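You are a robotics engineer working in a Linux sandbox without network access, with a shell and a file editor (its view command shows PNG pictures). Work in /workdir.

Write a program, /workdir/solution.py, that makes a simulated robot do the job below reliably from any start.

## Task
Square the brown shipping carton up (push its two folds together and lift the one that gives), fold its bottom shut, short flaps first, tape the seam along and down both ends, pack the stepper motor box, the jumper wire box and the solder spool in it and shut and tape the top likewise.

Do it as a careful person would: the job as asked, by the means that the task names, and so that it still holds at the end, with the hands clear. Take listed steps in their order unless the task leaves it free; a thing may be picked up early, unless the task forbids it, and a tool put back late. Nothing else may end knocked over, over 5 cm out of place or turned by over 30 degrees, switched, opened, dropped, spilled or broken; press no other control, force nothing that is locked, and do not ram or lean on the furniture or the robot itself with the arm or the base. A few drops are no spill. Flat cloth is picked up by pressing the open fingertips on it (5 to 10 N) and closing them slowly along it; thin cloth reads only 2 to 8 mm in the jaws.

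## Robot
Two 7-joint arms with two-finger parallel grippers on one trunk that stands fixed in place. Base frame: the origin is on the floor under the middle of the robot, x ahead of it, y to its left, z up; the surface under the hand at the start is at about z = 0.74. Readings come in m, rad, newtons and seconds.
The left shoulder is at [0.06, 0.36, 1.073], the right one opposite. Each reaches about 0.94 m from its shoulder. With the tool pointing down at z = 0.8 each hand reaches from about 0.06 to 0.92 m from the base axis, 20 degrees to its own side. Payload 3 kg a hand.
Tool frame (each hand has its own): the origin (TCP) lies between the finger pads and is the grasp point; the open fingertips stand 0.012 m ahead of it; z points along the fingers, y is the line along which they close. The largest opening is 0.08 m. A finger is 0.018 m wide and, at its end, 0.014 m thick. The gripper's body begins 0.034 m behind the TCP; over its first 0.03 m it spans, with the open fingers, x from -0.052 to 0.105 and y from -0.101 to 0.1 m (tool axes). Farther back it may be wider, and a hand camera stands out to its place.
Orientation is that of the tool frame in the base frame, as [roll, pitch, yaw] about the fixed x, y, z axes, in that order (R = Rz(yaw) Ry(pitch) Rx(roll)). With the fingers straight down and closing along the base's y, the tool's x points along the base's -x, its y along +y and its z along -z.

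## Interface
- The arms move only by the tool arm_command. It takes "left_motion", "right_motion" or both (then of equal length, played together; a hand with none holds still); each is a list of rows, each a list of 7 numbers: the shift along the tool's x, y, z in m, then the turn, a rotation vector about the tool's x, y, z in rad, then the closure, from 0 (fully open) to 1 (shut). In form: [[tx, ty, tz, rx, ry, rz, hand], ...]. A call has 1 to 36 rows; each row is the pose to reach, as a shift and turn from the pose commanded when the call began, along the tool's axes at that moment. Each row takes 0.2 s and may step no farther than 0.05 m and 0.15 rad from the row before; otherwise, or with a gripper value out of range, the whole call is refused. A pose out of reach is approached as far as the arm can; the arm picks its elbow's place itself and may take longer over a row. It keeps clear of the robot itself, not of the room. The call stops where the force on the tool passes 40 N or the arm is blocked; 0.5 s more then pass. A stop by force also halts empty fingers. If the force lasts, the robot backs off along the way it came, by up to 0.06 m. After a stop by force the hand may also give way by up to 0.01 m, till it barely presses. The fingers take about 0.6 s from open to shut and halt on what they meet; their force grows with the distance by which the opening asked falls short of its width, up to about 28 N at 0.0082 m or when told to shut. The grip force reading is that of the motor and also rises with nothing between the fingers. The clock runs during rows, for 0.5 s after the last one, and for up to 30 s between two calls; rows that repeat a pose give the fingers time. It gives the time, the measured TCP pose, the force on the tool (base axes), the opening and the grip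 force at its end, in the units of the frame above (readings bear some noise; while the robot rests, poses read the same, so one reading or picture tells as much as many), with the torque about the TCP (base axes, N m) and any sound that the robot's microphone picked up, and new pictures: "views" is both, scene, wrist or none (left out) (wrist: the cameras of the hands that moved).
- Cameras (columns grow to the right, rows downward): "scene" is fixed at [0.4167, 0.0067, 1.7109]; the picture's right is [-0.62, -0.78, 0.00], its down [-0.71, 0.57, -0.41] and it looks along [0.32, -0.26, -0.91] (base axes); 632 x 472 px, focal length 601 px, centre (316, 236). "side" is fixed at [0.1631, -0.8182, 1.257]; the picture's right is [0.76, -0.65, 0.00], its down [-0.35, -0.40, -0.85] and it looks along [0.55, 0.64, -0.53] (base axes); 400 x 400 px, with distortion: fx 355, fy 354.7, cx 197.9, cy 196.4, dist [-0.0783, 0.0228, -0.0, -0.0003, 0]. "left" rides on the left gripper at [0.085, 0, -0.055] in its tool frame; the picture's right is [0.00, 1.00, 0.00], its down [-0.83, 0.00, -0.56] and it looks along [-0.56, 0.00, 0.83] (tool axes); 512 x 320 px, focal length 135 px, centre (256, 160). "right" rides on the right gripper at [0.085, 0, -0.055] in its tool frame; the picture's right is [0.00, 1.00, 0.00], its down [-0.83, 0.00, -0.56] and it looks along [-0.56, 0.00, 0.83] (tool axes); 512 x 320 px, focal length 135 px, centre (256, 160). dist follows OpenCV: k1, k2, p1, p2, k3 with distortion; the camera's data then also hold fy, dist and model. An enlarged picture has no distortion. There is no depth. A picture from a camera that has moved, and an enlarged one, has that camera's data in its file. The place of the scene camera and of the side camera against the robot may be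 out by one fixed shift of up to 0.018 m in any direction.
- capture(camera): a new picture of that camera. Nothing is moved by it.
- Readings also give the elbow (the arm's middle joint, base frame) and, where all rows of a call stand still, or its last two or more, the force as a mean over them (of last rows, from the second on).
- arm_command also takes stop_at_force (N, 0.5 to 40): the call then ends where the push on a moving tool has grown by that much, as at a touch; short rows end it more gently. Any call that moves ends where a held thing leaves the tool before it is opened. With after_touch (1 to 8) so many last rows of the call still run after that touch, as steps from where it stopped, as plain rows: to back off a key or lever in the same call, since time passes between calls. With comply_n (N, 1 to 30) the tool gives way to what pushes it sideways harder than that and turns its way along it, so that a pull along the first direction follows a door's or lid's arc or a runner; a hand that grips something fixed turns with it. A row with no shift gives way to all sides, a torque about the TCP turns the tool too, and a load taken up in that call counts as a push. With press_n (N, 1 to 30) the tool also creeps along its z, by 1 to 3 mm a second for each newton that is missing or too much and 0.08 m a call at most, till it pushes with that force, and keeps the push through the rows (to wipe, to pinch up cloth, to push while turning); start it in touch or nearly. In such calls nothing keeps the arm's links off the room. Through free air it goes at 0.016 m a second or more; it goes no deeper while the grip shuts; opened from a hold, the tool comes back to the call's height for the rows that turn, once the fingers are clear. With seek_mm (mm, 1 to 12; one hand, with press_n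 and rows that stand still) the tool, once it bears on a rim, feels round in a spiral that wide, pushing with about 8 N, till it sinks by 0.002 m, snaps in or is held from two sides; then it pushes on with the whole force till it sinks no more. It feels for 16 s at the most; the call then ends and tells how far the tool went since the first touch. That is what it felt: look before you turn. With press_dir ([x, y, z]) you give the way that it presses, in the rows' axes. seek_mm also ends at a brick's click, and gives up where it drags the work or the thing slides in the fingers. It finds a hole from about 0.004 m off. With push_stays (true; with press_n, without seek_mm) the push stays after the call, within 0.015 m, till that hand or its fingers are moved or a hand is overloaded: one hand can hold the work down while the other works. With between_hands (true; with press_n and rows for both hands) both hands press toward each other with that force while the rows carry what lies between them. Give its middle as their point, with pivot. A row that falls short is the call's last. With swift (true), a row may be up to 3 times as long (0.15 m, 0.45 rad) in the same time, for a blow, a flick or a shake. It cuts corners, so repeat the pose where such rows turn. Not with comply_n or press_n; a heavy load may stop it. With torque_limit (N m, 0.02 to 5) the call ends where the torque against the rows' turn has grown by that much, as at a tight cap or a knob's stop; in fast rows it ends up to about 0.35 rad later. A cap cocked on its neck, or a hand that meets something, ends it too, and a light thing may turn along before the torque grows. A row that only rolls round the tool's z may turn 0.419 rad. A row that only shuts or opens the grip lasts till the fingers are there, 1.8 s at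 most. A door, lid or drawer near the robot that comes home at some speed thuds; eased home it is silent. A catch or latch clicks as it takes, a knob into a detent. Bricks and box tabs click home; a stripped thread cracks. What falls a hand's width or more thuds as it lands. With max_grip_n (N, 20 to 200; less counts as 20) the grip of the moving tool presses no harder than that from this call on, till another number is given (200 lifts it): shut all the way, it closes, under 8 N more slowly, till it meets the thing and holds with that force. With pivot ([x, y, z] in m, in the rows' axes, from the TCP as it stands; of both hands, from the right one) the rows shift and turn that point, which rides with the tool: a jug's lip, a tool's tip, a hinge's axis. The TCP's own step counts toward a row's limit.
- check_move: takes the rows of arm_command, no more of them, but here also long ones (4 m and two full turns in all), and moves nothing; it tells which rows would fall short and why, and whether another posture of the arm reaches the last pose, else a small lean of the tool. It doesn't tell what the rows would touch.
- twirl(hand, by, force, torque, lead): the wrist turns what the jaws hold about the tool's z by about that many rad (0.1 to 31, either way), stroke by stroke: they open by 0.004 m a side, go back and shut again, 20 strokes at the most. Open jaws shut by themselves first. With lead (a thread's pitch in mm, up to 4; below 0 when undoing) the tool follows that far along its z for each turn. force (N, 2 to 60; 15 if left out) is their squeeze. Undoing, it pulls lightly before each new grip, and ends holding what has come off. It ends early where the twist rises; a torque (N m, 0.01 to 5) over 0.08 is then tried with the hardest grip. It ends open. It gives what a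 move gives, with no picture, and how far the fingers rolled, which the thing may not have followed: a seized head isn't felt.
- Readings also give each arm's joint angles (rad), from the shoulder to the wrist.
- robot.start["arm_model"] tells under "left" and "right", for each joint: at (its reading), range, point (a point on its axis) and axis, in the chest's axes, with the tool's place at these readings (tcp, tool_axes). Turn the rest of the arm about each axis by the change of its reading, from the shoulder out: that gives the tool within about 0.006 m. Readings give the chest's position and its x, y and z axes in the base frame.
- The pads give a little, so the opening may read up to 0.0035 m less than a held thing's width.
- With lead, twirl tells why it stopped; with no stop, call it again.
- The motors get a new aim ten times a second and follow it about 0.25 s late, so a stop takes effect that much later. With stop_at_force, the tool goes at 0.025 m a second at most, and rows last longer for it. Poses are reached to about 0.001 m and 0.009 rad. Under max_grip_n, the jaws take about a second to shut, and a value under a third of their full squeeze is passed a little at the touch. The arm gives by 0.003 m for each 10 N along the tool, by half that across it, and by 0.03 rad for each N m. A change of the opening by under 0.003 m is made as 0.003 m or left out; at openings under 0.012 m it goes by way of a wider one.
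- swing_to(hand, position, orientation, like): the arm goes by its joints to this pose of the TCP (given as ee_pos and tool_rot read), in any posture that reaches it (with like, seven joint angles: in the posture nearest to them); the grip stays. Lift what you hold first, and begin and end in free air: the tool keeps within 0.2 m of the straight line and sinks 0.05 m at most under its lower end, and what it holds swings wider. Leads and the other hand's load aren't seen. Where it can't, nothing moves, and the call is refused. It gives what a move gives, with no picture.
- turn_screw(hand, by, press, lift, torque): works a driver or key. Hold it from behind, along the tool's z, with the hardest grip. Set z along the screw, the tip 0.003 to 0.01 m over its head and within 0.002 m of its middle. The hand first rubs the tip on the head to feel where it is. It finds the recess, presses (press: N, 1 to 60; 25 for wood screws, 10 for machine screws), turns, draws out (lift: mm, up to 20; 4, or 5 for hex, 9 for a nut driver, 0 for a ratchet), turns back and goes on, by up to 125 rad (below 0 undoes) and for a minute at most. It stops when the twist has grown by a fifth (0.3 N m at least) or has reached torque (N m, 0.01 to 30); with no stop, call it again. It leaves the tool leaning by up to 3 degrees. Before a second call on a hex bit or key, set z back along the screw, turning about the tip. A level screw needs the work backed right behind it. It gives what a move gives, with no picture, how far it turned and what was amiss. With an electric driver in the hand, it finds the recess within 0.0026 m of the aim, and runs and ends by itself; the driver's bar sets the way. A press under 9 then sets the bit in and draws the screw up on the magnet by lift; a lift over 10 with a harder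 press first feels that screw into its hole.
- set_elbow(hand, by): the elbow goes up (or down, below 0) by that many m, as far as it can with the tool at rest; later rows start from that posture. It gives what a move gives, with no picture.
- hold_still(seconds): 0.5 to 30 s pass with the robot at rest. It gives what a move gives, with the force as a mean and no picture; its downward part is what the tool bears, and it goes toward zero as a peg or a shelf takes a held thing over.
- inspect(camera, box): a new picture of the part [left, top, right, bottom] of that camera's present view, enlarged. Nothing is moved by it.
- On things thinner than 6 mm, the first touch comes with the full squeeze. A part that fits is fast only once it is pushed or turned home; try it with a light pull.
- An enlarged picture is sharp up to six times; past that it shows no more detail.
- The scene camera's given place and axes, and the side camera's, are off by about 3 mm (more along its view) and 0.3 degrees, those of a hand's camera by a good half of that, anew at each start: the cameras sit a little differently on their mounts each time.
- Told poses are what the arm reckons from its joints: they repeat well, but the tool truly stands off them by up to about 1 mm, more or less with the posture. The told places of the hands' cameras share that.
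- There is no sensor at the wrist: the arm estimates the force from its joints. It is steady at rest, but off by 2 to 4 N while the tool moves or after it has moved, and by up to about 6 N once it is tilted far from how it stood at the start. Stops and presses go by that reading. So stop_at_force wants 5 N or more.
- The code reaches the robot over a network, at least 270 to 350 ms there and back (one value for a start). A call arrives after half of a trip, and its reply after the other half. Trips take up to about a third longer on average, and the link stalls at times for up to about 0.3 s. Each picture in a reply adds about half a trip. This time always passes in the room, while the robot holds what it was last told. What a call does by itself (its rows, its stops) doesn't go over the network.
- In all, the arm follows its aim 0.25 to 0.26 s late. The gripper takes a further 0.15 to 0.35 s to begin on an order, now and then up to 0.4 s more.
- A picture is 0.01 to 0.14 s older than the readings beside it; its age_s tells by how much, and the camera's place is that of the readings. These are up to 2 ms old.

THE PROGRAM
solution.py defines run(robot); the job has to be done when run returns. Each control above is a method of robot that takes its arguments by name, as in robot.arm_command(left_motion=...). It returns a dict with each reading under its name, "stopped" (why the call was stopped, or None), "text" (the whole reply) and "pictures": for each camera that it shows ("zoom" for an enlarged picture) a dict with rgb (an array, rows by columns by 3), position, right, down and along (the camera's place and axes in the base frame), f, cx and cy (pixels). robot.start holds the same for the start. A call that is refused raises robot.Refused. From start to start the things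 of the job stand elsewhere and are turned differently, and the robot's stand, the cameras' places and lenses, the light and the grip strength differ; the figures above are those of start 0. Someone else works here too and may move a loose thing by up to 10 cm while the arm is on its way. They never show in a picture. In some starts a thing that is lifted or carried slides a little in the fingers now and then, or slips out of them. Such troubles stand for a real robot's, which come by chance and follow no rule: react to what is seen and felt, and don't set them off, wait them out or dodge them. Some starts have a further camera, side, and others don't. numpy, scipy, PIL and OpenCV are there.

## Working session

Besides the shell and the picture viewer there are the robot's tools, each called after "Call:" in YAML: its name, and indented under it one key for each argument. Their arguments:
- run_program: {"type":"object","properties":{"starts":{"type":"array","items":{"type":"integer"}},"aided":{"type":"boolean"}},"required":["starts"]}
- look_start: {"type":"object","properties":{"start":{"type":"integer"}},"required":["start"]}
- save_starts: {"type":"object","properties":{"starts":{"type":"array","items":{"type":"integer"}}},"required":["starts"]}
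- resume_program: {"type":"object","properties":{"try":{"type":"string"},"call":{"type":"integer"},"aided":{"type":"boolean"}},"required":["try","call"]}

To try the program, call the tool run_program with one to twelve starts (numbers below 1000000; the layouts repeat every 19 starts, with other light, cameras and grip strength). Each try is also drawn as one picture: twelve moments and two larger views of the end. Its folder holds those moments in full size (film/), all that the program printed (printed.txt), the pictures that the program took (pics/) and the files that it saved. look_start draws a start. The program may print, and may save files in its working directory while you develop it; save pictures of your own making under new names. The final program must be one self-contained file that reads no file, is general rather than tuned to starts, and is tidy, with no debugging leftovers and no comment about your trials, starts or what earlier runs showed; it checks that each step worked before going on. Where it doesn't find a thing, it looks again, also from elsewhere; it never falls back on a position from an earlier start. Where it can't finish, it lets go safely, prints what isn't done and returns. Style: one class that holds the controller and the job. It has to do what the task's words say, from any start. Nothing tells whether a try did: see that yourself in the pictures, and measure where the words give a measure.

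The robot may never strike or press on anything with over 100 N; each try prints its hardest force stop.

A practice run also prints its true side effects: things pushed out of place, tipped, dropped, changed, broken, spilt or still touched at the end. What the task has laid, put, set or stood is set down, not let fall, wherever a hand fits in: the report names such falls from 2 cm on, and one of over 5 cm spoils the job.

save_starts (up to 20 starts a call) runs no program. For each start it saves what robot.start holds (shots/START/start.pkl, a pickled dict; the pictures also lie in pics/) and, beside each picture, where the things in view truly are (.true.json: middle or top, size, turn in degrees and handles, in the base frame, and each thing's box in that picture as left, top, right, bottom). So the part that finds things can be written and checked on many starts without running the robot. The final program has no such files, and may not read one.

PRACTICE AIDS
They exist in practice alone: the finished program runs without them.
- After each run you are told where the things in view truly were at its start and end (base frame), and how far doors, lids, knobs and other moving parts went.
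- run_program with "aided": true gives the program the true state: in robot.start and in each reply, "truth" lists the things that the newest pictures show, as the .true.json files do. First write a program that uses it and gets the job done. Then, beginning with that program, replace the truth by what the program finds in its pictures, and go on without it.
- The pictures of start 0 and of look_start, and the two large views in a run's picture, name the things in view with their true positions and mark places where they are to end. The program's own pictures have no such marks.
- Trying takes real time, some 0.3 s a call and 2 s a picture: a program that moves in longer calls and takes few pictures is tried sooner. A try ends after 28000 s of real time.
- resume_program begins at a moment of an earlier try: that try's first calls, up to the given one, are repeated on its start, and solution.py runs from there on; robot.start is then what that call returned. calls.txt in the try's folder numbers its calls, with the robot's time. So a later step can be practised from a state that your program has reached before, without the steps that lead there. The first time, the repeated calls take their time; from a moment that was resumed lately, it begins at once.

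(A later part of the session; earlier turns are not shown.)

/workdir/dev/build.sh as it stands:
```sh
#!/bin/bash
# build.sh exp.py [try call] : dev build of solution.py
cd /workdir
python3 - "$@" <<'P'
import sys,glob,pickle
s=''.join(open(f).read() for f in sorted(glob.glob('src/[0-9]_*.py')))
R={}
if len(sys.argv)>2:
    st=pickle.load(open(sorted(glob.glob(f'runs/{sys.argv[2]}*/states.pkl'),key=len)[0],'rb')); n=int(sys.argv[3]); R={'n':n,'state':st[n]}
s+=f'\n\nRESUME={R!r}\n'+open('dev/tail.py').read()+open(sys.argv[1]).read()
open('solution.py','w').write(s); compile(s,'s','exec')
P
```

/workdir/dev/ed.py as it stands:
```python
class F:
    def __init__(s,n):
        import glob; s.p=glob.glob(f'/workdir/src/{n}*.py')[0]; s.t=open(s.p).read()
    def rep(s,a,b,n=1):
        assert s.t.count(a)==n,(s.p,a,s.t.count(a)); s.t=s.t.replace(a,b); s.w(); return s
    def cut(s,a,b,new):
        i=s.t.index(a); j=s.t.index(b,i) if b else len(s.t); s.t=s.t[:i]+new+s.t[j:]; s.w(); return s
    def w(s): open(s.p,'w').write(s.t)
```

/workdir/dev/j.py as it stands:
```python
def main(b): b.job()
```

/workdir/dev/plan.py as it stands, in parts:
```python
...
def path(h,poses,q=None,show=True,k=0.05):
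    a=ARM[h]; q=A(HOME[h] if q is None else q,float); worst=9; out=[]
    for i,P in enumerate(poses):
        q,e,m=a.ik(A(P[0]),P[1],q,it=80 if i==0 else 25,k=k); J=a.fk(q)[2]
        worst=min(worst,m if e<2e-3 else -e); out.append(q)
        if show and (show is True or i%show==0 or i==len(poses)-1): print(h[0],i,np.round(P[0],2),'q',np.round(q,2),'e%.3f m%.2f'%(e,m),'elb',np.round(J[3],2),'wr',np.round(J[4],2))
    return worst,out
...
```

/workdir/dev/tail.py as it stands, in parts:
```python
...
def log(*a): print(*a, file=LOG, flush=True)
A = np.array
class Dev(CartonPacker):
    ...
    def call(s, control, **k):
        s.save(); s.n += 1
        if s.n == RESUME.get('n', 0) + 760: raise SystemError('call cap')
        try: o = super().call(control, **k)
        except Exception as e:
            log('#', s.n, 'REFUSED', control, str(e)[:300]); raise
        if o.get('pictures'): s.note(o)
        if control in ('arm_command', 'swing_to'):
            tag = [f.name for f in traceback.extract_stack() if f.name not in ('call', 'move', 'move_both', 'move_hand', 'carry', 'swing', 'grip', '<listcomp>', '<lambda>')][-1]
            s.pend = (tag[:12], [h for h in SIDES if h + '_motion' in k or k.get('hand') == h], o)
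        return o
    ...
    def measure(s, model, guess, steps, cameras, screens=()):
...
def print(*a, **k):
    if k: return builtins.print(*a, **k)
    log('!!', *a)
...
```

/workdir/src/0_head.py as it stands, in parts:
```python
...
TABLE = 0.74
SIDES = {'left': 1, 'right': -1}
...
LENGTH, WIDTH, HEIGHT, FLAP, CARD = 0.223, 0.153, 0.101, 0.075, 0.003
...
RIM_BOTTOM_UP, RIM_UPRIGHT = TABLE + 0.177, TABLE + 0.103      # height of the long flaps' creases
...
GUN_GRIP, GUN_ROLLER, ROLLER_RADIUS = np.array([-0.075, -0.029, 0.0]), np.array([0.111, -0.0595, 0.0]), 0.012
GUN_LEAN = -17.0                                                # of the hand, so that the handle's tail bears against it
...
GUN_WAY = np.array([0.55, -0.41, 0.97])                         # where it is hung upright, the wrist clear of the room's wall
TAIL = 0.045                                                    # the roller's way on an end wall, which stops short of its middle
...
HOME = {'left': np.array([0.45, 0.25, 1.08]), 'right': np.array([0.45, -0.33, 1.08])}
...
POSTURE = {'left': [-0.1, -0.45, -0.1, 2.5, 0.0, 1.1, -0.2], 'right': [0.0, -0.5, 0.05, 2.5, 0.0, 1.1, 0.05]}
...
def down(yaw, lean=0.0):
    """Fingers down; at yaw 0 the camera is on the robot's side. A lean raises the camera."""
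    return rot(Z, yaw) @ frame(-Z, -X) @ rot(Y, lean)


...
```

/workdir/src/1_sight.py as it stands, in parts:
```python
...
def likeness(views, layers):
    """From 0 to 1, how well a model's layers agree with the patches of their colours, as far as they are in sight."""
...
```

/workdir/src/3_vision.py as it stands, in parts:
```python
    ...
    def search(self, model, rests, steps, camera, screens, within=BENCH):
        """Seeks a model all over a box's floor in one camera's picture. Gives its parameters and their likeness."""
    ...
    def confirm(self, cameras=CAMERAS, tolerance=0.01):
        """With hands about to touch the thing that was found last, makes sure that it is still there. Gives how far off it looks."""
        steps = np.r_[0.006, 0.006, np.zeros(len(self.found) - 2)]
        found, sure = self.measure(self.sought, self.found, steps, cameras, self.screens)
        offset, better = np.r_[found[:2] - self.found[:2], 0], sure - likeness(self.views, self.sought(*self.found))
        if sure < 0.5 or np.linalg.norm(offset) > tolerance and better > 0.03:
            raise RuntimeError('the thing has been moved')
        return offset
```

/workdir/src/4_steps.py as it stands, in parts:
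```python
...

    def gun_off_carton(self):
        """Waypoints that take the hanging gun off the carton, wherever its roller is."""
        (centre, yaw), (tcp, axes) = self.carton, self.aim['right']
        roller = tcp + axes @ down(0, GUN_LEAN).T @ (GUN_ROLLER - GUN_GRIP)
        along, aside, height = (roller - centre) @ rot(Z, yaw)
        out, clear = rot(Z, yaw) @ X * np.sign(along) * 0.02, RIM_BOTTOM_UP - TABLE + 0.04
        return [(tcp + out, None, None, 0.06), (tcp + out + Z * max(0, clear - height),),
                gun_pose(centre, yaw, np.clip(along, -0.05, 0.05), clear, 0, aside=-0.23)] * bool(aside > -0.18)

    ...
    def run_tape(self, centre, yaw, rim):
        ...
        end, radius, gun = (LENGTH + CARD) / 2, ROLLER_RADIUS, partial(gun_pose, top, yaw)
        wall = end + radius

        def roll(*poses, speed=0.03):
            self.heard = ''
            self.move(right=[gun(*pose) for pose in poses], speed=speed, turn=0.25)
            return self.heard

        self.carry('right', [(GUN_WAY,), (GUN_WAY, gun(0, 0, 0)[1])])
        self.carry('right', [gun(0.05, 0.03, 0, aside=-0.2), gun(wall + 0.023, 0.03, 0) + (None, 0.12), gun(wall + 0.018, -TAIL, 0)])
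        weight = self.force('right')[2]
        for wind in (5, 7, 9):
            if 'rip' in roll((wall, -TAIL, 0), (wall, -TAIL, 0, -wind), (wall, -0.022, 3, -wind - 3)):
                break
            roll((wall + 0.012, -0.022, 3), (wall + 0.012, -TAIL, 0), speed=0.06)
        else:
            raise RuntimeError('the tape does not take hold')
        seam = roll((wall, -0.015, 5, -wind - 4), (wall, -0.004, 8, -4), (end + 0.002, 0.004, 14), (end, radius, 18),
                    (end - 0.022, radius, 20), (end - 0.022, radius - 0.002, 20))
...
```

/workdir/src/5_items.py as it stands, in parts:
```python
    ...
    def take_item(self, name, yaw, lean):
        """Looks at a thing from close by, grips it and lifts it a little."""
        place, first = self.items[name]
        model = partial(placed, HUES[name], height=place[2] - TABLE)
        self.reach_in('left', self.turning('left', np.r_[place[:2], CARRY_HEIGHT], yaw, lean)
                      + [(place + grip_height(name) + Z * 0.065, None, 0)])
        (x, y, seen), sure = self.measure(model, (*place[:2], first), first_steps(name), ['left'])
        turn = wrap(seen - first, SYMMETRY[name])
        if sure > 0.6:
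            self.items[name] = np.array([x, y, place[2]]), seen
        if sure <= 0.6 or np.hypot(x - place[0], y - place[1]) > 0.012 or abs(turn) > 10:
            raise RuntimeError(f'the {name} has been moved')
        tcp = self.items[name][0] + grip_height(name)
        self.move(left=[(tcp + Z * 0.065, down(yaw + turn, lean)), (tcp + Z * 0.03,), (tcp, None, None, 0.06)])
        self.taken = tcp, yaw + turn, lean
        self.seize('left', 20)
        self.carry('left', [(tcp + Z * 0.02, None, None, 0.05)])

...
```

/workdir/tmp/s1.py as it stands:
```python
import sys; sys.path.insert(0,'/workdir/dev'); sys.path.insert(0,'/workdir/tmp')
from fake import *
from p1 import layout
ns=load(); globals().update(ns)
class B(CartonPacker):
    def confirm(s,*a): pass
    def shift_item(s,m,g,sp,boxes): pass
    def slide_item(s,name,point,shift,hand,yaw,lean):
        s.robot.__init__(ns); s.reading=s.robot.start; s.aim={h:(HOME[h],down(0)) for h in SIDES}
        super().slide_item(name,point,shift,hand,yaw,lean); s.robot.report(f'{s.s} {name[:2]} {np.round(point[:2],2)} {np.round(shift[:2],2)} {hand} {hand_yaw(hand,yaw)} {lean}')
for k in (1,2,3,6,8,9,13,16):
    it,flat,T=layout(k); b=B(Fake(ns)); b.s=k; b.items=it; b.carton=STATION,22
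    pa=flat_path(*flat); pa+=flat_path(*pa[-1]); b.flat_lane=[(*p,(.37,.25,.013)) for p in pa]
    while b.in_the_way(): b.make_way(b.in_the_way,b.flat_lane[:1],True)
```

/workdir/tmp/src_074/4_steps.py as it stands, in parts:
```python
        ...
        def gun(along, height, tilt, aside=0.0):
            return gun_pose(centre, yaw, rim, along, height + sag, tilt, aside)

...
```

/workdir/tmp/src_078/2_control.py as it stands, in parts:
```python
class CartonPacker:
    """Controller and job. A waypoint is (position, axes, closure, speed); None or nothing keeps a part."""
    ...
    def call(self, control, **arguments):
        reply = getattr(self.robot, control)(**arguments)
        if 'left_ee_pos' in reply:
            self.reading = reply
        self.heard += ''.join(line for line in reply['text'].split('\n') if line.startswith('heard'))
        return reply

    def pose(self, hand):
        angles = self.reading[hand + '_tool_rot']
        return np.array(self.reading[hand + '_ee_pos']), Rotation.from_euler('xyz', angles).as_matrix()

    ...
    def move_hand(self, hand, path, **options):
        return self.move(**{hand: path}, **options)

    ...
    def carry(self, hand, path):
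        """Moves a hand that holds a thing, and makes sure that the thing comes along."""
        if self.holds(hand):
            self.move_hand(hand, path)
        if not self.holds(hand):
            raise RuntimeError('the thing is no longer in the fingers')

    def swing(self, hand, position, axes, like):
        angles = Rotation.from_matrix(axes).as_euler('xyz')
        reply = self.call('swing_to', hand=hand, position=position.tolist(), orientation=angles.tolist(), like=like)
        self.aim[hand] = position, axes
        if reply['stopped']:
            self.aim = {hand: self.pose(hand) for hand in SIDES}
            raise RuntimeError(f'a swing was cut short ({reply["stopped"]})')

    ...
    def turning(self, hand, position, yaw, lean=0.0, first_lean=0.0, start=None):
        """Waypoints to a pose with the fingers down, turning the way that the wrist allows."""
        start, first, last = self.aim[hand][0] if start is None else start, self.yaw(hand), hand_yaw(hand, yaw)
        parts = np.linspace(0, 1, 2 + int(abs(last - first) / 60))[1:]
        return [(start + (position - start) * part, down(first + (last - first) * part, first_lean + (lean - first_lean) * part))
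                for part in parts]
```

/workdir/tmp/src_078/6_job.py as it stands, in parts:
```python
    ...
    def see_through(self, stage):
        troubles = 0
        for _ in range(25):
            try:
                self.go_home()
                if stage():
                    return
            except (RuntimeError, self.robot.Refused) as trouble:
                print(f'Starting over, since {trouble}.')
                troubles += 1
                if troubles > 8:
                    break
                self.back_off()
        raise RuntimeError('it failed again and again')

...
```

```bash
cd /workdir; grep -a -v "^   m\|^   s" runs/081_start54/log.txt | sed -n '63,76p' | cut -c1-250; grep -a -h "slide_item\|reach_in" runs/069_start16/log.txt runs/070_start16/log.txt | head -12 | cut -c1-200; grep -a "^   m.* st\|^   m.*stepper" runs/070_start16/log.txt | head -8
```

```text
#120 t234 back_off |l e[0,1,0] F[0,-3,0] LIM q[-0.45,1.51,1.26,1.05,-1.09,0.58,-3.53] |r e[0,-1,0] F[1,-1,0]
#121 t237 go_home |l e[1,-1,1] F[-2,-3,-2] |r e[0,-1,0] F[0,-1,2]
#122 t243 go_home |l e[1,0,0] F[0,1,-1]
#123 t244 go_home |r e[0,0,0] F[0,1,1]
#130 t257 reach_in |l e[0,0,1] F[1,-1,-2] LIM q[-0.39,1.49,1.11,1.01,-0.88,0.49,-3.64] |r e[0,-1,0] F[-1,-2,0]
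!! Starting over, since a move was cut short (a pose is out of reach).
#132 t260 slide_item |l e[0,0,0] F[0,0,-1] LIM q[-0.38,1.73,1.32,0.88,-1.17,0.54,-3.65] left hand out of reach (row 9: joint 2, 7 at its end (1 is at the shoulder); short by 0.004 m and 0.0 rad)
#133 t263 back_off |l e[1,0,-1] F[2,-1,-2] LIM q[-0.45,1.52,1.27,1.04,-1.09,0.59,-3.53] |r e[0,-1,0] F[0,-1,0]
#134 t265 go_home |l e[1,-1,0] F[1,-3,0] |r e[1,-1,-1] F[0,-2,0]
# 135 REFUSED swing_to it found no way there; nothing moved
st(), orientation=angles.tolist(), like=like)
  File "solution.py", line 1402, in call
    try: o = super().call(control, **k)
             ~~~~~~~~~~~~^^^^^^^^^^^^^^
#55 t109 slide_item |l e[0,0,0] F[1,-1,1]
#57 t116 slide_item |l e[0,0,0] F[-1,0,-1]
   m20 meas l q75 (0.922,0.180,276) d8 stepper  err(-3,-0,-0.1)
   m37 meas l q75 (0.922,0.179,276) d0 stepper  err(-3,-1,-0.2)
   m54 meas l q76 (0.922,0.180,276) d1 stepper  err(-3,-0,-0.1)
   m56 conf l q93 (0.924,0.182,276) d3 stepper  err(-1,2,-0.1)
   m65 meas l q71 (0.841,0.098,276) d5 stepper  err(-3,0,0.4)
   m67 take l q92 (0.843,0.100,277) d3 stepper  err(-1,2,0.7)
   m82 meas l q89 (0.740,0.070,-404) d0 stepper  err(-1,-1,0.8)
   m96 meas l q92 (0.741,0.070,-405) d0 stepper  err(-0,-1,0.1)grep: runs/069_start16/log.txt: No such file or directory
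```

```bash
cd /workdir; grep -a -h "held thing left" runs/0[678]*/log.txt | grep -a "^#" | awk '{print $3}' | sort | uniq -c; grep -a "take hold\|no longer" runs/0[78]*/log.txt | cut -c1-120; grep -a -B8 -A3 "held thing left" runs/08[01]*/log.txt | grep -a "#.*\(take_gun\|run_tape\|put_gun\|roll\)" | cut -c6-170 | head -40
```

```text
      2 flip_gun
      3 lower_into
      6 put_gun_back
      8 run_tape
      9 shift_item
      2 take_gun
      1 take_item
runs/074_start19/log.txt:!! Starting over, since the tape does not take hold.
runs/074_start19/log.txt:!! Starting over, since the tape does not take hold.
runs/079_start23/log.txt:!! Starting over, since the thing is no longer in the fingers.
runs/080_start43/log.txt:!! Starting over, since the thing is no longer in the fingers.
runs/080_start46/log.txt:!! Starting over, since the thing is no longer in the fingers.
runs/081_start45/log.txt:!! Starting over, since the tape does not take hold.
runs/081_start56/log.txt:!! Starting over, since the tape does not take hold.
080_start52/log.txt-#226 t368 roll |r e[0,1,2] F[2,-1,3] gap21.9 heard: rip, rip, rip, rip
080_start52/log.txt-#227 t372 roll |r e[-1,0,0] F[0,-2,-3] gap22.1 LIM q[-0.1,-0.36,0.18,3.01,1.54,1.55,-0.78]
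080_start52/log.txt-#228 t373 roll |r e[-2,0,0] F[-5,-2,-3] gap22.1 LIM q[-0.1,-0.26,0.17,2.99,1.55,1.54,-0.94] heard: rip
080_start52/log.txt-#229 t375 roll |r e[-2,-1,-2] F[-8,-4,-3] gap22.1 LIM q[-0.1,-0.12,0.17,2.96,1.54,1.53,-1.07] heard: rip
080_start52/log.txt-#230 t379 roll |r e[0,0,0] F[-2,-1,-5] gap22.1 heard: rip
080_start52/log.txt-#231 t381 roll |r e[-1,0,0] F[-3,-2,-5] gap22.1 heard: snap
080_start52/log.txt-#232 t390 put_gun_back |r e[0,1,0] F[-1,0,-6] gap22.1
080_start52/log.txt:#233 t392 put_gun_back |r e[0,0,0] F[1,-1,0] gap0.0 stopped in row 5 (right hand): the held thing left the tool; the commanded pose is now the me
080_start52/log.txt-#423 t708 take_gun |r e[-1,0,0] F[-1,0,0]
080_start52/log.txt-#425 t711 take_gun |r e[0,0,0] F[-1,0,2]
080_start52/log.txt-#427 t715 take_gun |r e[0,0,0] F[0,-1,-5] gap22.1
080_start52/log.txt:#428 t718 run_tape |r e[0,0,0] F[0,-1,1] gap0.0 heard: thud stopped in row 9 (right hand): the held thing left the tool; the commanded pose is no
080_start52/log.txt-#458 t762 take_gun |r e[0,0,0] F[0,-1,0]
080_start52/log.txt-#460 t766 take_gun |r e[0,0,0] F[-1,-1,0]
080_start52/log.txt-#462 t770 take_gun |r e[-1,0,0] F[-1,0,-5] gap22.1
080_start52/log.txt-#463 t775 run_tape |r e[0,0,0] F[-1,0,-4] gap22.1
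080_start52/log.txt:#464 t778 run_tape |r e[0,0,0] F[0,-1,-1] gap0.0 heard: thud stopped in row 8 (right hand): the held thing left the tool; the commanded pose is n
081_start45/log.txt-#206 t351 take_gun |r e[0,1,1] F[-1,2,-2]
081_start45/log.txt-#208 t354 take_gun |r e[0,0,1] F[-1,0,-2]
081_start45/log.txt:#210 t358 take_gun |r e[0,0,0] F[-1,0,-2] gap0.0 stopped in row 5 (right hand): the held thing left the tool; the commanded pose is now the measu
081_start51/log.txt-#239 t413 roll |r e[0,-1,2] F[0,1,6] gap22.0 heard: rip, rip, rip, rip
081_start51/log.txt-#240 t417 roll |r e[0,0,-1] F[0,2,-2] gap22.0 LIM q[0.04,-0.36,0.02,3.01,1.5,1.51,-0.78]
081_start51/log.txt-#241 t418 roll |r e[-2,-1,-1] F[-7,0,-3] gap22.0 LIM q[0.04,-0.25,0.01,2.99,1.51,1.52,-0.94] heard: rip
081_start51/log.txt-#242 t420 roll |r e[-2,-1,-1] F[-7,0,-1] gap22.0 LIM q[0.04,-0.12,0.0,2.97,1.52,1.52,-1.08] heard: rip
081_start51/log.txt-#243 t424 roll |r e[0,0,0] F[-1,0,-3] gap22.0 heard: rip
081_start51/log.txt-#244 t426 roll |r e[0,-1,0] F[-3,-1,-3] gap22.0 heard: snap
081_start51/log.txt:#245 t430 put_gun_back |r e[0,0,0] F[0,1,1] gap0.0 heard: thud stopped in row 13 (right hand): the held thing left the tool; the commanded pose i
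081_start51/log.txt-#322 t574 take_gun |r e[0,-1,0] F[-1,2,0]
081_start51/log.txt-#324 t578 take_gun |r e[0,0,0] F[-2,0,1]
081_start51/log.txt-#326 t582 take_gun |r e[0,0,-1] F[-2,1,-4] gap22.0
081_start51/log.txt:#327 t584 put_gun_back |r e[0,0,0] F[-1,0,-1] gap0.0 stopped in row 3 (right hand): the held thing left the tool; the commanded pose is now the m
081_start55/log.txt-#228 t384 roll |r e[0,0,2] F[-1,-3,0] gap22.1 heard: rip, rip, rip, rip
081_start55/log.txt-#229 t387 roll |r e[0,0,0] F[-2,-2,-6] gap22.1 LIM q[-0.11,-0.34,0.18,2.99,1.54,1.55,-0.78]
081_start55/log.txt-#230 t389 roll |r e[-2,0,-1] F[-9,-6,-5] gap22.1 LIM q[-0.11,-0.24,0.17,2.98,1.55,1.55,-0.94] heard: rip
081_start55/log.txt-#231 t391 roll |r e[-3,-1,-1] F[-10,-5,-6] gap22.1 LIM q[-0.11,-0.11,0.17,2.95,1.55,1.53,-1.08] heard: rip
081_start55/log.txt-#232 t395 roll |r e[0,0,0] F[-1,-4,-6] gap22.1 heard: rip
081_start55/log.txt-#233 t397 roll |r e[-1,-1,-1] F[-4,-4,-8] gap22.1 heard: snap
081_start55/log.txt:#234 t406 put_gun_back |r e[0,0,0] F[0,-2,0] gap0.0 heard: thud stopped in row 36 (right hand): the held thing left the tool; the commanded pose 
081_start55/log.txt-#453 t791 take_gun |r e[1,0,0] F[1,0,-1]
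081_start55/log.txt-#455 t794 take_gun |r e[0,0,0] F[1,-3,-1]
```

```bash
cd /workdir; grep -a -B14 -A8 "take hold" runs/081_start45/log.txt | cut -c1-150; grep -a -B14 -A3 "take hold" runs/081_start56/log.txt | cut -c1-150
```

```text
#386 t642 hold_flaps_s |l e[0,0,-1] F[1,0,2]
#387 t645 hold_flaps_s |l e[0,-1,5] F[-1,2,14]
#388 t647 take_gun |r e[0,0,1] F[1,1,-1]
   m389 meas r q89 (0.769,-0.494,13,0,0,0) d7 tape gun err(2,1,-0.4)
#390 t650 take_gun |r e[1,0,1] F[1,0,-1]
#391 t652 seize |r e[0,0,0] F[0,0,-1] gap22.1
#392 t654 take_gun |r e[0,0,-1] F[0,-1,-7] gap22.1
#393 t659 run_tape |r e[0,-1,0] F[1,-2,-8] gap22.1
#394 t663 run_tape |r e[0,1,2] F[2,-1,0] gap22.1
#395 t666 roll |r e[0,-1,0] F[3,-2,-8] gap22.1
#396 t669 roll |r e[0,0,2] F[2,0,-1] gap22.1
#397 t672 roll |r e[0,0,0] F[3,-1,-8] gap22.1
#398 t674 roll |r e[0,0,2] F[2,0,-3] gap22.1
#399 t677 roll |r e[0,0,-1] F[2,-2,-8] gap22.1
!! Starting over, since the tape does not take hold.
#400 t679 roll |r e[-1,1,3] F[2,0,-1] gap22.1
#401 t687 put_gun_back |r e[0,0,2] F[-1,0,-3] gap22.1
#402 t690 put_gun_back |r e[0,0,2] F[-2,-1,-1] gap22.1
#403 t692 release |r e[0,0,0] F[0,-1,-3]
#404 t693 put_gun_back |r e[-1,1,0] F[1,-1,-3]
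#405 t697 back_off |l e[0,0,0] F[0,-2,-1] |r e[0,0,0] F[2,-2,-4]
#406 t698 go_home |l e[0,0,-1] F[1,0,2] |r e[0,0,0] F[2,0,-3]
#407 t700 go_home |l e[0,0,0] F[1,-2,0]
#417 t700 hold_flaps_s |l e[0,0,0] F[-2,2,2]
#418 t703 hold_flaps_s |l e[1,-1,6] F[-2,2,13]
#419 t707 take_gun |r e[1,1,0] F[0,0,-3]
   m420 meas r q89 (0.638,-0.672,23,0,0,0) d2 tape gun err(1,-1,-0.2)
#421 t710 take_gun |r e[0,0,0] F[0,0,-1]
#422 t712 seize |r e[0,0,0] F[1,2,-1] gap22.0
#423 t714 take_gun |r e[0,0,0] F[-1,0,-6] gap22.0
#424 t720 run_tape |r e[1,0,0] F[2,3,-6] gap22.0
#425 t724 run_tape |r e[0,1,3] F[0,4,4] gap22.0
#426 t727 roll |r e[0,0,0] F[3,1,-6] gap22.0
#427 t729 roll |r e[-1,1,4] F[0,4,4] gap22.0
#428 t732 roll |r e[0,0,0] F[3,2,-6] gap22.0
#429 t734 roll |r e[0,0,3] F[2,3,1] gap22.0
#430 t738 roll |r e[0,-1,0] F[3,2,-8] gap22.0
!! Starting over, since the tape does not take hold.
#431 t740 roll |r e[-1,1,4] F[4,3,4] gap22.0
#432 t748 put_gun_back |r e[0,0,1] F[-1,2,-2] gap22.0
#433 t752 put_gun_back |r e[0,-1,4] F[-3,1,6] gap22.0
```

```bash
cd /workdir; python3 - <<'E'
import sys; sys.path.insert(0,'dev')
from ed import F
F('2').rep("""        for hand in hands:
            self.swing(hand, HOME[hand], down(0), POSTURE[hand])
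""","""        for hand in hands:
            try:
                self.swing(hand, HOME[hand], down(0), POSTURE[hand])
            except self.robot.Refused:
                self.move_hand(hand, self.turning(hand, HOME[hand], 0))
""")
F('5').rep("""             - 0.01 * (hand == 'right'), hand, turn, lean) for hand, turn, lean in product(SIDES, range(0, 360, 15), (0, 20, 35, 45)))""",
"""             - 0.01 * (hand == 'right'), hand, turn, lean)
            for hand, side in SIDES.items() for turn, lean in product(range(-195 * side, 61 * side, 15 * side), (0, 20, 35, 45)))""")
E
python3 tmp/s1.py
cat > dev/g1.py <<'E'
def main(b):
    centre, yaw = b.carton; rim = RIM_UPRIGHT if b.stage_no > 6 else RIM_BOTTOM_UP
    grip = b.aim['right'][0]
    def shot(t):
        o = b.call('capture', camera='right'); w = b.T['red tape gun']; tcp, axes = b.pose('right'); held = axes @ down(0, GUN_LEAN).T
        log(t, b.n, 'handle', (A(w['handles'][0]) - tcp) @ held * 1e3, 'centre', (A(w['centre']) - tcp) @ held * 1e3, w['n'])
    shot('seized')
    b.carry('right', [(grip + Z * 0.02, None, None, 0.05), (grip + Z * 0.07, None, None, 0.12)]); shot('lifted')
    top = centre + Z * (rim - TABLE + CARD / 2); gun = partial(gun_pose, top, yaw); wall = (LENGTH + CARD) / 2 + ROLLER_RADIUS
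    b.carry('right', [(GUN_WAY,), (GUN_WAY, gun(0, 0, 0)[1])]); shot('way')
    b.carry('right', [gun(0.05, 0.03, 0, aside=-0.2), gun(wall + 0.023, 0.03, 0) + (None, 0.12)]); shot('above')
    b.carry('right', [gun(wall + 0.018, -TAIL, 0)]); shot('wall')
E
grep -a "seize |r" runs/081_start53/log.txt; dev/build.sh dev/g1.py 081_start56 422
```

```text
1 st [ 0.74 -0.08] [-0.03  0.05] left -180.0 35 t 11 gap0.301 leaf0.061 | l m0.59 j4 low0.850 | r m0.49 j4 low1.152
2 st [0.84 0.  ] [-0.04  0.08] left -180.0 35 t 12 gap0.360 leaf-0.025 | l m0.47 j2 low0.850 | r m0.49 j4 low1.152
3 ju [0.81 0.13] [0.   0.09] left -30.0 0 t  9 gap0.351 leaf-0.024 | l m0.52 j2 low0.851 | r m0.50 j4 low1.152
6 st [0.54 0.09] [0.03 0.  ] left 0.0 0 t  7 gap0.350 leaf0.204 | l m0.59 j4 low0.869 | r m0.50 j4 low1.152
6 st [0.57 0.09] [0.03 0.  ] left 0.0 0 t  0 gap0.350 leaf0.178 | l m0.60 j4 low0.869 | r m0.50 j4 low1.152
8 ju [0.8  0.08] [-0.12  0.  ] left -180.0 35 t 12 gap0.363 leaf-0.000 | l m0.59 j4 low0.832 | r m0.49 j4 low1.152
8 ju [0.69 0.08] [-0.06 -0.02] left 0.0 0 t -5 gap0.347 leaf0.095 | l m0.63 j4 low0.851 | r m0.49 j4 low1.152
9 ju [0.74 0.15] [0.   0.03] left -30.0 0 t  7 gap0.355 leaf0.041 | l m0.64 j4 low0.851 | r m0.49 j4 low1.152
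13 ju [0.86 0.09] [-0.06  0.1 ] left -195.0 35 t 12 gap0.363 leaf-0.045 | l m0.48 j2 low0.832 | r m0.49 j4 low1.152
16 st [0.92 0.17] [-0.08 -0.08] left -195.0 35 t 12 gap0.366 leaf-0.090 | l m0.34 j2 low0.850 | r m0.49 j4 low1.152
#250 t387 seize |r e[0,1,0] F[-1,2,3] gap21.9
#454 t757 seize |r e[0,0,0] F[-2,1,5] gap21.9
```

Call:
resume_program:
  try: "081_start56"
  call: 422
  aided: true

```text
start 56: the program ran to its end; ended at 728 s after 9 calls; force stops 0; side effects: spares carton back top is still touched; spares carton front top is still touched; spares gun is still touched; picture: runs/083_start56/film.png
truly, at the start (base frame, m): brown shipping carton middle [0.525, -0.254, 0.742], turned -110.0 degrees; stepper motor box middle [0.562, 0.021, 0.764], turned 120.0 degrees; brown shipping carton inside top [0.483, -0.238, 0.818], turned -110.0 degrees; jumper wire box middle [0.696, -0.115, 0.755], turned -89.0 degrees; solder spool middle [0.684, 0.006, 0.755], turned 174.0 degrees; brown shipping carton back top flap middle [0.557, -0.425, 0.751], turned to 0.0 degrees (shut 90.0, open 0.0); brown shipping carton back wall middle [0.474, -0.394, 0.751], turned to 178.0 degrees (shut 90.0, open 0.0); brown shipping carton back bottom flap middle [0.39, -0.364, 0.751], turned to 0.0 degrees (shut 90.0, open 0.0); brown shipping carton right bottom flap middle [0.382, -0.398, 0.744], turned to -0.0 degrees (shut 90.0, open 0.0); brown shipping carton front top flap middle [0.609, -0.284, 0.742], turned to 0.0 degrees (shut 90.0, open 0.0); brown shipping carton left top flap middle [0.617, -0.25, 0.748], turned to 0.0 degrees (shut 90.0, open 0.0); brown shipping carton left wall middle [0.537, -0.221, 0.748], turned to 2.0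 degrees (shut 90.0, open 0.0); red tape gun middle [0.609, -0.693, 0.769], turned 24.0 degrees; brown shipping carton front bottom flap middle [0.442, -0.223, 0.742], turned to 0.0 degrees (shut 90.0, open 0.0); brown shipping carton left bottom flap middle [0.458, -0.192, 0.748], turned to 0.0 degrees (shut 90.0, open 0.0); purple resistor block middle [0.612, 0.368, 0.765], turned -90.0 degrees
truly, at the end (base frame, m): brown shipping carton middle [0.546, 0.028, 0.792], turned 22.0 degrees; stepper motor box middle [0.587, -0.068, 0.798], turned 113.0 degrees; brown shipping carton inside top [0.575, -0.043, 0.748], turned 22.0 degrees; jumper wire box middle [0.574, -0.036, 0.759], turned 23.0 degrees; solder spool middle [0.565, -0.014, 0.789], turned -113.0 degrees; brown shipping carton left top flap middle [0.509, -0.068, 0.837], turned to 93.6 degrees (shut 90.0, open 0.0); brown shipping carton left wall middle [0.474, -0.084, 0.792], turned to 87.5 degrees (shut 90.0, open 0.0); brown shipping carton front top flap middle [0.56, -0.007, 0.843], turned to 90.4 degrees (shut 90.0, open 0.0); brown shipping carton back top flap middle [0.595, -0.076, 0.843], turned to 90.5 degrees (shut 90.0, open 0.0); brown shipping carton left bottom flap middle [0.509, -0.068, 0.748], turned to 94.0 degrees (shut 90.0, open 0.0); brown shipping carton back wall middle [0.61, -0.112, 0.792], turned to 92.5 degrees (shut 90.0, open 0.0); brown shipping carton front bottom flap middle [0.56, -0.007, 0.742], turned to 90.2 degrees (shut 90.0, open 0.0); brown shipping carton back bottom flap middle [0.595, -0.076, 0.742], turned to 90.2 degrees (shut 90.0, open 0.0); brown shipping carton right top flap middle [0.647, -0.015, 0.835], turned to 96.8 degrees (shut 90.0, open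 0.0); red tape gun middle [0.784, -0.055, 0.872], turned -71.0 degrees; brown shipping carton right bottom flap middle [0.646, -0.015, 0.746], turned to 89.9 degrees (shut 90.0, open 0.0)
truly, parts that move: brown shipping carton back top flap turns from 90 (shut) to 0 (open) degrees: 0 at the start, -109.7 to 90.5 on the way, 90.5 at the end; brown shipping carton back wall turns from 90 (shut) to 0 (open) degrees: 178 at the start, 48.7 to 178 on the way, 92.5 at the end; brown shipping carton back bottom flap turns from 90 (shut) to 0 (open) degrees: 0 at the start, 0 to 90.5 on the way, 90.2 at the end; brown shipping carton right bottom flap turns from 90 (shut) to 0 (open) degrees: -0 at the start, -0 to 147 on the way, 89.9 at the end; brown shipping carton front top flap turns from 90 (shut) to 0 (open) degrees: 0 at the start, -110.5 to 90.4 on the way, 90.4 at the end; brown shipping carton left top flap turns from 90 (shut) to 0 (open) degrees: 0 at the start, 0 to 157.2 on the way, 93.6 at the end; brown shipping carton left wall turns from 90 (shut) to 0 (open) degrees: 2 at the start, 2 to 131.3 on the way, 87.5 at the end; brown shipping carton front bottom flap turns from 90 (shut) to 0 (open) degrees: 0 at the start, 0 to 90.6 on the way, 90.2 at the end
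```

```bash
cd /workdir; cat runs/083_start56/log.txt | cut -c1-200; ls runs/083_start56/pics | head -20; python3 - <<'E'
import cv2,glob,numpy as np
fs=sorted(glob.glob('/workdir/runs/083_start56/pics/*right.png'))[-5:]
ims=[cv2.resize(cv2.imread(f),(400,250)) for f in fs]; ims+= [ims[0]*0]*(6-len(ims))
cv2.imwrite('/workdir/tmp/m.png',np.vstack([np.hstack(ims[:3]),np.hstack(ims[3:])]))
E
```

```text
seized 423 handle [-50.1328  -0.2216  -0.3353] centre [42.8707 16.9636 -0.4459] 423
#424 t715 main |r e[0,0,-1] F[0,0,-6] gap22.0
lifted 425 handle [-50.7507  -0.4113   0.3606] centre [43.173  16.4132 -0.1718] 425
#426 t721 main |r e[1,0,1] F[1,2,-7] gap22.0
way 427 handle [-49.4016  -0.4314  -0.6734] centre [43.652  16.7421 -0.9831] 427
#428 t726 main |r e[0,0,0] F[2,2,-7] gap22.0
above 429 handle [56.8429  0.1439  9.8285] centre [148.7582  16.8082  24.9245] 429
#430 t728 main |r e[0,1,1] F[1,4,1] gap22.4
wall 431 handle [41.0163 -2.2349 32.8902] centre [115.0847  12.4423  90.3659] 431
474_right.json
474_right.png
476_right.json
476_right.png
478_right.json
478_right.png
480_right.json
480_right.png
482_right.json
482_right.png
```

View /workdir/tmp/m.png

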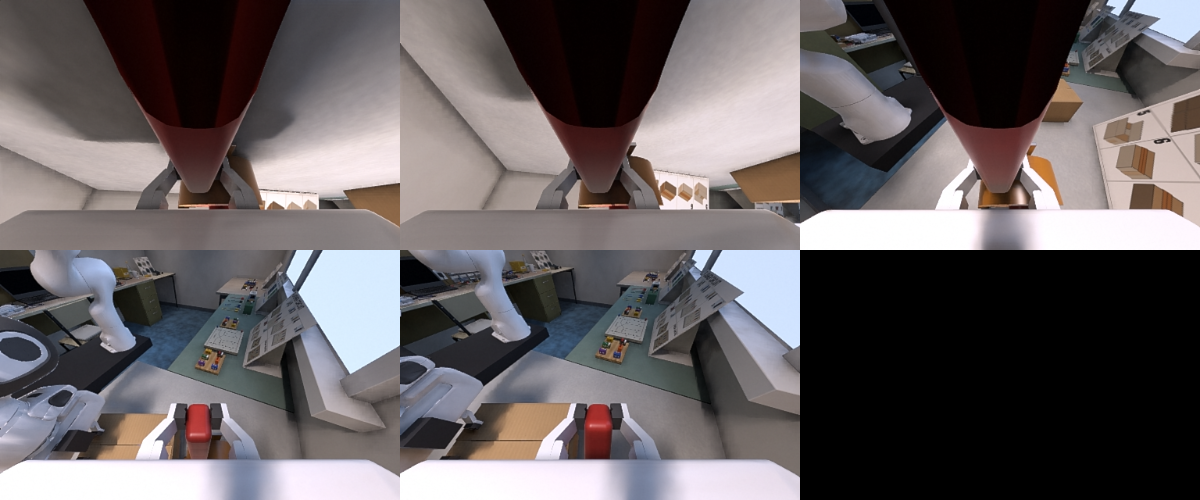

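```bash
cd /workdir; python3 - <<'E'
import re,glob
out=[]
for f in sorted(glob.glob('runs/07[4-9]*/log.txt')+glob.glob('runs/08[01]*/log.txt')):
    L=[l for l in open(f,errors='ignore') if l.startswith('#')]
    for i,l in enumerate(L):
        if 'steady_carto' in l and 'steady' not in L[i-1]:
            F=lambda l:int(re.search(r'F\[(-?\d+),(-?\d+),(-?\d+)\]',l).group(3))
            j=i
            while 'run_tape' not in L[j]: j-=1
            out.append((F(L[i-2])-F(L[j]),f[5:-8]))
print(len(out),[o[0] for o in sorted(out)]); print(sorted(out)[-4:],sorted(out)[:3])
E
grep -a -B12 "take hold" runs/074_start19/log.txt | grep -a "run_tape\|take hold" | cut -c1-150; grep -a "^#.*\(roll\|run_tape\) .*stopped" runs/07[4-9]*/log.txt runs/08*/log.txt | grep -av "held thing" | cut -c1-220
```

```text
38 [1, 2, 3, 4, 6, 6, 7, 7, 7, 7, 7, 7, 8, 8, 8, 8, 9, 9, 9, 10, 10, 10, 10, 10, 10, 10, 10, 11, 11, 11, 11, 11, 12, 12, 12, 12, 13, 13]
[(12, '081_start51'), (12, '081_start57'), (13, '079_start29'), (13, '080_start44')] [(1, '080_start45'), (2, '081_start53'), (3, '081_start45')]
#334 t638 run_tape |r e[0,0,0] F[-2,1,0] gap22.1
#335 t643 run_tape |r e[0,1,0] F[-2,1,-1] gap22.1
!! Starting over, since the tape does not take hold.
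#366 t708 run_tape |r e[0,-1,0] F[-3,1,0] gap22.1
#367 t713 run_tape |r e[0,-1,0] F[-4,-1,0] gap22.1
!! Starting over, since the tape does not take hold.
runs/079_start28/log.txt:#217 t365 run_tape |r e[0,0,0] F[-1,-1,-5] gap21.8 the right wrist leant on something, up to 41 N stopped in row 16 (right hand): the arm was blocked; the commanded pose is now the measured one
runs/079_start28/log.txt:#241 t410 run_tape |r e[0,0,0] F[0,-2,-6] gap21.8 the right wrist leant on something, up to 46 N stopped in row 16 (right hand): the arm was blocked; the commanded pose is now the measured one
runs/079_start28/log.txt:#265 t457 run_tape |r e[0,0,0] F[0,-1,-5] gap21.8 the right wrist leant on something, up to 65 N stopped in row 16 (right hand): the arm was blocked; the commanded pose is now the measured one
runs/079_start28/log.txt:#289 t503 run_tape |r e[0,0,0] F[-1,-2,-7] gap21.8 the right wrist leant on something, up to 17 N stopped in row 16 (right hand): the force on the tool passed its limit at 40 N (the readings are 
runs/079_start28/log.txt:#313 t548 run_tape |r e[0,0,0] F[0,-3,-5] gap21.8 the right wrist leant on something, up to 52 N hardest press of base, trunk or arm so far: 47 N stopped in row 17 (right hand): the arm was block
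runs/079_start28/log.txt:#374 t659 run_tape |r e[0,0,0] F[-1,-4,-5] gap21.8 the right wrist leant on something, up to 37 N hardest press of base, trunk or arm so far: 47 N stopped in row 16 (right hand): the arm was bloc
runs/079_start28/log.txt:#437 t784 run_tape |r e[0,0,0] F[-1,-2,-5] gap21.8 the right wrist leant on something, up to 96 N hardest press of base, trunk or arm so far: 47 N stopped in row 16 (right hand): the arm was bloc
runs/079_start28/log.txt:#461 t828 run_tape |r e[0,0,0] F[-1,-1,-6] gap21.8 the right wrist leant on something, up to 39 N hardest press of base, trunk or arm so far: 47 N stopped in row 16 (right hand): the arm was bloc
```

```bash
cd /workdir; grep -a "take l q" runs/07[4-9]*/log.txt runs/08*/log.txt | awk '{for(i=1;i<=NF;i++) if($i ~ /^q[0-9]+$/) q=substr($i,2); if(q+0<76) print}' | cut -c6-130
```

```text
074_start25/log.txt:   m40 take l q49 (0.557,0.055,-18) d44 stepper  err(-8,12,-79.1)
074_start25/log.txt:   m88 take l q71 (0.742,0.045,-413) d3 stepper  err(-2,5,0.8)
074_start25/log.txt:   m361 take l q74 (0.739,0.113,0) d4 solder s err(-1,1,0.0)
074_start26/log.txt:   m297 take l q69 (0.859,0.144,40) d6 solder s err(-1,1,0.0)
074_start26/log.txt:   m317 take l q74 (0.734,0.100,-165) d1 stepper  err(3,0,-0.2)
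074_start27/log.txt:   m47 take l q73 (0.698,-0.010,0) d2 solder s err(-1,1,0.0)
074_start27/log.txt:   m353 take l q0 (0.729,0.326,-450) d144 solder s err(-159,61,0.0)
078_start22/log.txt:   m362 take l q75 (0.581,-0.034,40) d0 solder s err(1,-1,0.0) tilt5
079_start29/log.txt:   m45 take l q66 (0.491,-0.072,0) d5 solder s err(-1,0,0.0)
079_start29/log.txt:   m335 take l q67 (0.679,0.210,-270) d1 solder s err(-1,-1,0.0)
079_start30/log.txt:   m50 take l q74 (0.772,0.148,20) d2 solder s err(-2,-2,0.0)
079_start30/log.txt:   m66 take l q75 (0.757,0.114,20) d3 solder s err(-2,-2,0.0)
080_start43/log.txt:   m45 take l q73 (0.522,-0.010,20) d4 solder s err(-0,2,0.0)
080_start43/log.txt:   m66 take l q75 (0.627,0.136,20) d3 solder s err(-0,2,0.0)
080_start43/log.txt:   m375 take l q74 (0.681,0.211,-285) d1 solder s err(-1,1,0.0)
080_start51/log.txt:   m57 take l q62 (0.535,0.173,129) d1 stepper  err(-0,2,0.4)
081_start39/log.txt:   m45 take l q74 (0.504,0.133,40) d2 solder s err(-1,-0,0.0)
081_start51/log.txt:   m57 take l q56 (0.535,0.173,129) d1 stepper  err(-0,2,-0.1)
081_start51/log.txt:   m69 take l q62 (0.535,0.173,129) d1 stepper  err(-0,2,-0.0)
081_start53/log.txt:   m45 take l q70 (0.539,0.078,0) d5 solder s err(3,0,0.0)
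081_start53/log.txt:   m375 take l q17 (0.705,0.082,71) d62 stepper  err(-24,-28,-66.6)
081_start56/log.txt:   m45 take l q73 (0.685,0.007,40) d2 solder s err(1,1,0.0)
081_start56/log.txt:   m317 take l q73 (0.780,0.201,-180) d1 jumper w err(1,2,-0.1)
081_start56/log.txt:   m339 take l q74 (0.679,0.211,-195) d1 solder s err(-0,2,0.0)
```

```bash
cd /workdir; python3 - <<'E'
import cv2,numpy as np
fs=['081_start51/m057','074_start25/m040','079_start29/m045']
cv2.imwrite('/workdir/tmp/m.png',np.hstack([cv2.imread(f'/workdir/runs/{f}.jpg') for f in fs]))
E
```

```text
(no output)
```

View /workdir/tmp/m.png

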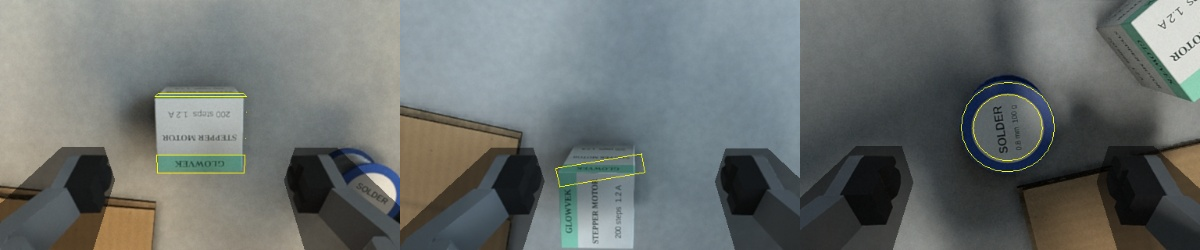

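```bash
cd /workdir; python3 - <<'E'
import sys; sys.path.insert(0,'dev')
from ed import F
F('5').rep("""        if sure > 0.6:
            self.items[name] = np.array([x, y, place[2]]), seen
        if sure <= 0.6 or np.hypot""","""        if sure > 0.45:
            self.items[name] = np.array([x, y, place[2]]), seen
        if sure <= 0.45 or np.hypot""")
F('3').rep("""        found, sure = self.measure(self.sought, self.found, steps, cameras, self.screens)
        offset, better = np.r_[found[:2] - self.found[:2], 0], sure - likeness(self.views, self.sought(*self.found))
        if sure < 0.5 or np.linalg.norm(offset) > tolerance and better > 0.03:
""","""        found, _ = self.measure(self.sought, self.found, steps, cameras, self.screens)
        there, here = (max(likeness(self.views, [layer]) for layer in self.sought(*pose)) for pose in (self.found, found))
        offset = np.r_[found[:2] - self.found[:2], 0]
        if here < 0.5 or np.linalg.norm(offset) > tolerance and here > there + 0.03:
""")
f=F('4')
f.rep("""    def gun_off_carton(self):""","""    def carry_gun(self, path):
        \"\"\"Carries the gun and makes sure that it has not slid: its handle has to darken the top of the hand's picture.\"\"\"
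        self.carry('right', path)
        green = self.call('capture', camera='right')['pictures']['right']['rgb'][..., 1]
        rows, columns = green.shape
        if np.median(green[:rows // 2, columns * 2 // 5:columns * 3 // 5]) > green.mean() / 3:
            raise RuntimeError('the tape gun has slid in the fingers')

    def gun_off_carton(self):""")
f.rep("""        self.carry('right', [(GUN_WAY,), (GUN_WAY, gun(0, 0, 0)[1])])
        self.carry('right', [gun(0.05, 0.03, 0, aside=-0.2), gun(wall + 0.023, 0.03, 0) + (None, 0.12), gun(wall + 0.018, -TAIL, 0)])
""","""        self.carry_gun([(GUN_WAY,), (GUN_WAY, gun(0, 0, 0)[1]), gun(0.05, 0.03, 0, aside=-0.2)])
        self.carry_gun([gun(wall + 0.023, 0.03, 0) + (None, 0.12), gun(wall + 0.018, -TAIL, 0)])
""")
F('6').rep("""        for _ in range(25):""","""        for _ in range(40):""").rep("""                troubles += 1
                if troubles > 8:
""","""                troubles += 4 if 'force' in str(trouble) or 'blocked' in str(trouble) else 1
                if troubles > 12:
""")
E
python3 - <<'E'
import cv2,glob,numpy as np
for f in sorted(glob.glob('/workdir/runs/083_start56/pics/*right.png'))[-5:]:
    g=cv2.imread(f)[...,1]; r,c=g.shape; print(np.median(g[:r//2,c*2//5:c*3//5]),g.mean()/3)
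E
cat >> dev/tail.py <<'E'
_cg = CartonPacker.carry_gun
def _cg2(s, path):
    try: _cg(s, path)
    finally:
        if s.reading.get('pictures', {}).get('right') is not None or True:
            p = getattr(s, 'lastpic', None)
            if p is not None:
                g = p[..., 1]; r, c = g.shape; log('   gunsit', np.median(g[:r // 2, c * 2 // 5:c * 3 // 5]), round(g.mean() / 3))
Dev.carry_gun = _cg2
E
sed -i "s/        if o.get('pictures'): s.note(o)/        if o.get('pictures'): s.note(o); Dev.lastpic = list(o['pictures'].values())[0]['rgb']/" dev/tail.py; dev/build.sh dev/j.py; cat dev/brief.py | cut -c1-250
```

```text
1.0 32.350762939453126
0.0 38.80856119791667
0.0 36.04986368815104
85.0 43.999932861328126
85.0 40.2419677734375
"""brief.py runs... [-a]: stage lines, troubles and odd measurements"""
import sys,glob,re
al='-a' in sys.argv
for d in [d for a in sys.argv[1:] if a[0]!='-' for d in sorted(glob.glob(f'/workdir/runs/{a}' if 'start' in a else f'/workdir/runs/{a}_*'))]:
    print('#####',d.split('/')[-1]); o=[]; tb=False
    L=open(d+'/log.txt').read().split('\n')
    for l in L:
        if l.startswith('=='): o.append('\n'+re.sub(r'== (\d+) .* @',r'[\1]@',l)); continue
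        if l.startswith('#'):
            if re.search('stopped|LIM|leant|of reach|REFUSED',l) and not re.search('set_down.*as much as',l): o.append('\n  '+re.sub(r' \(the readings.*|; the commanded.*|the force on the tool passed its limit','',l)[:200])
            continue
        m=re.match(r'   ([ms])(\d+) (.*?)q(\d+) ',l)
        if m:
            e=re.search(r'err~?\((.*?),(.*?),(.*?)\)',l); q=int(m[4]); dd=re.search(r' d(\d+)',l); cart=re.search('standing|lying',l)
            odd=q<(65 if 'conf' in l and cart else 50 if 'solder' in l else 70 if re.search('stepper|jumper|tape g',l) else 86) or (m[1]=='m' and e and 'lying' not in l and (max(abs(float(e[1])),abs(float(e[2])))>(4.5 if 'conf' not in l else 6) or ab
            if odd or al and cart: o.append('\n'+l[:130])
            continue
        if l.startswith('   PEEK') and not al or re.match(r'\s+(~|\^|File)|Traceback',l) or l.startswith('    '): continue
        if l: o.append('\n'+l.replace('Starting over, since ','').replace('a move was cut short ','')[:110])
    print(''.join(o).replace('\n[',' [').strip())
```

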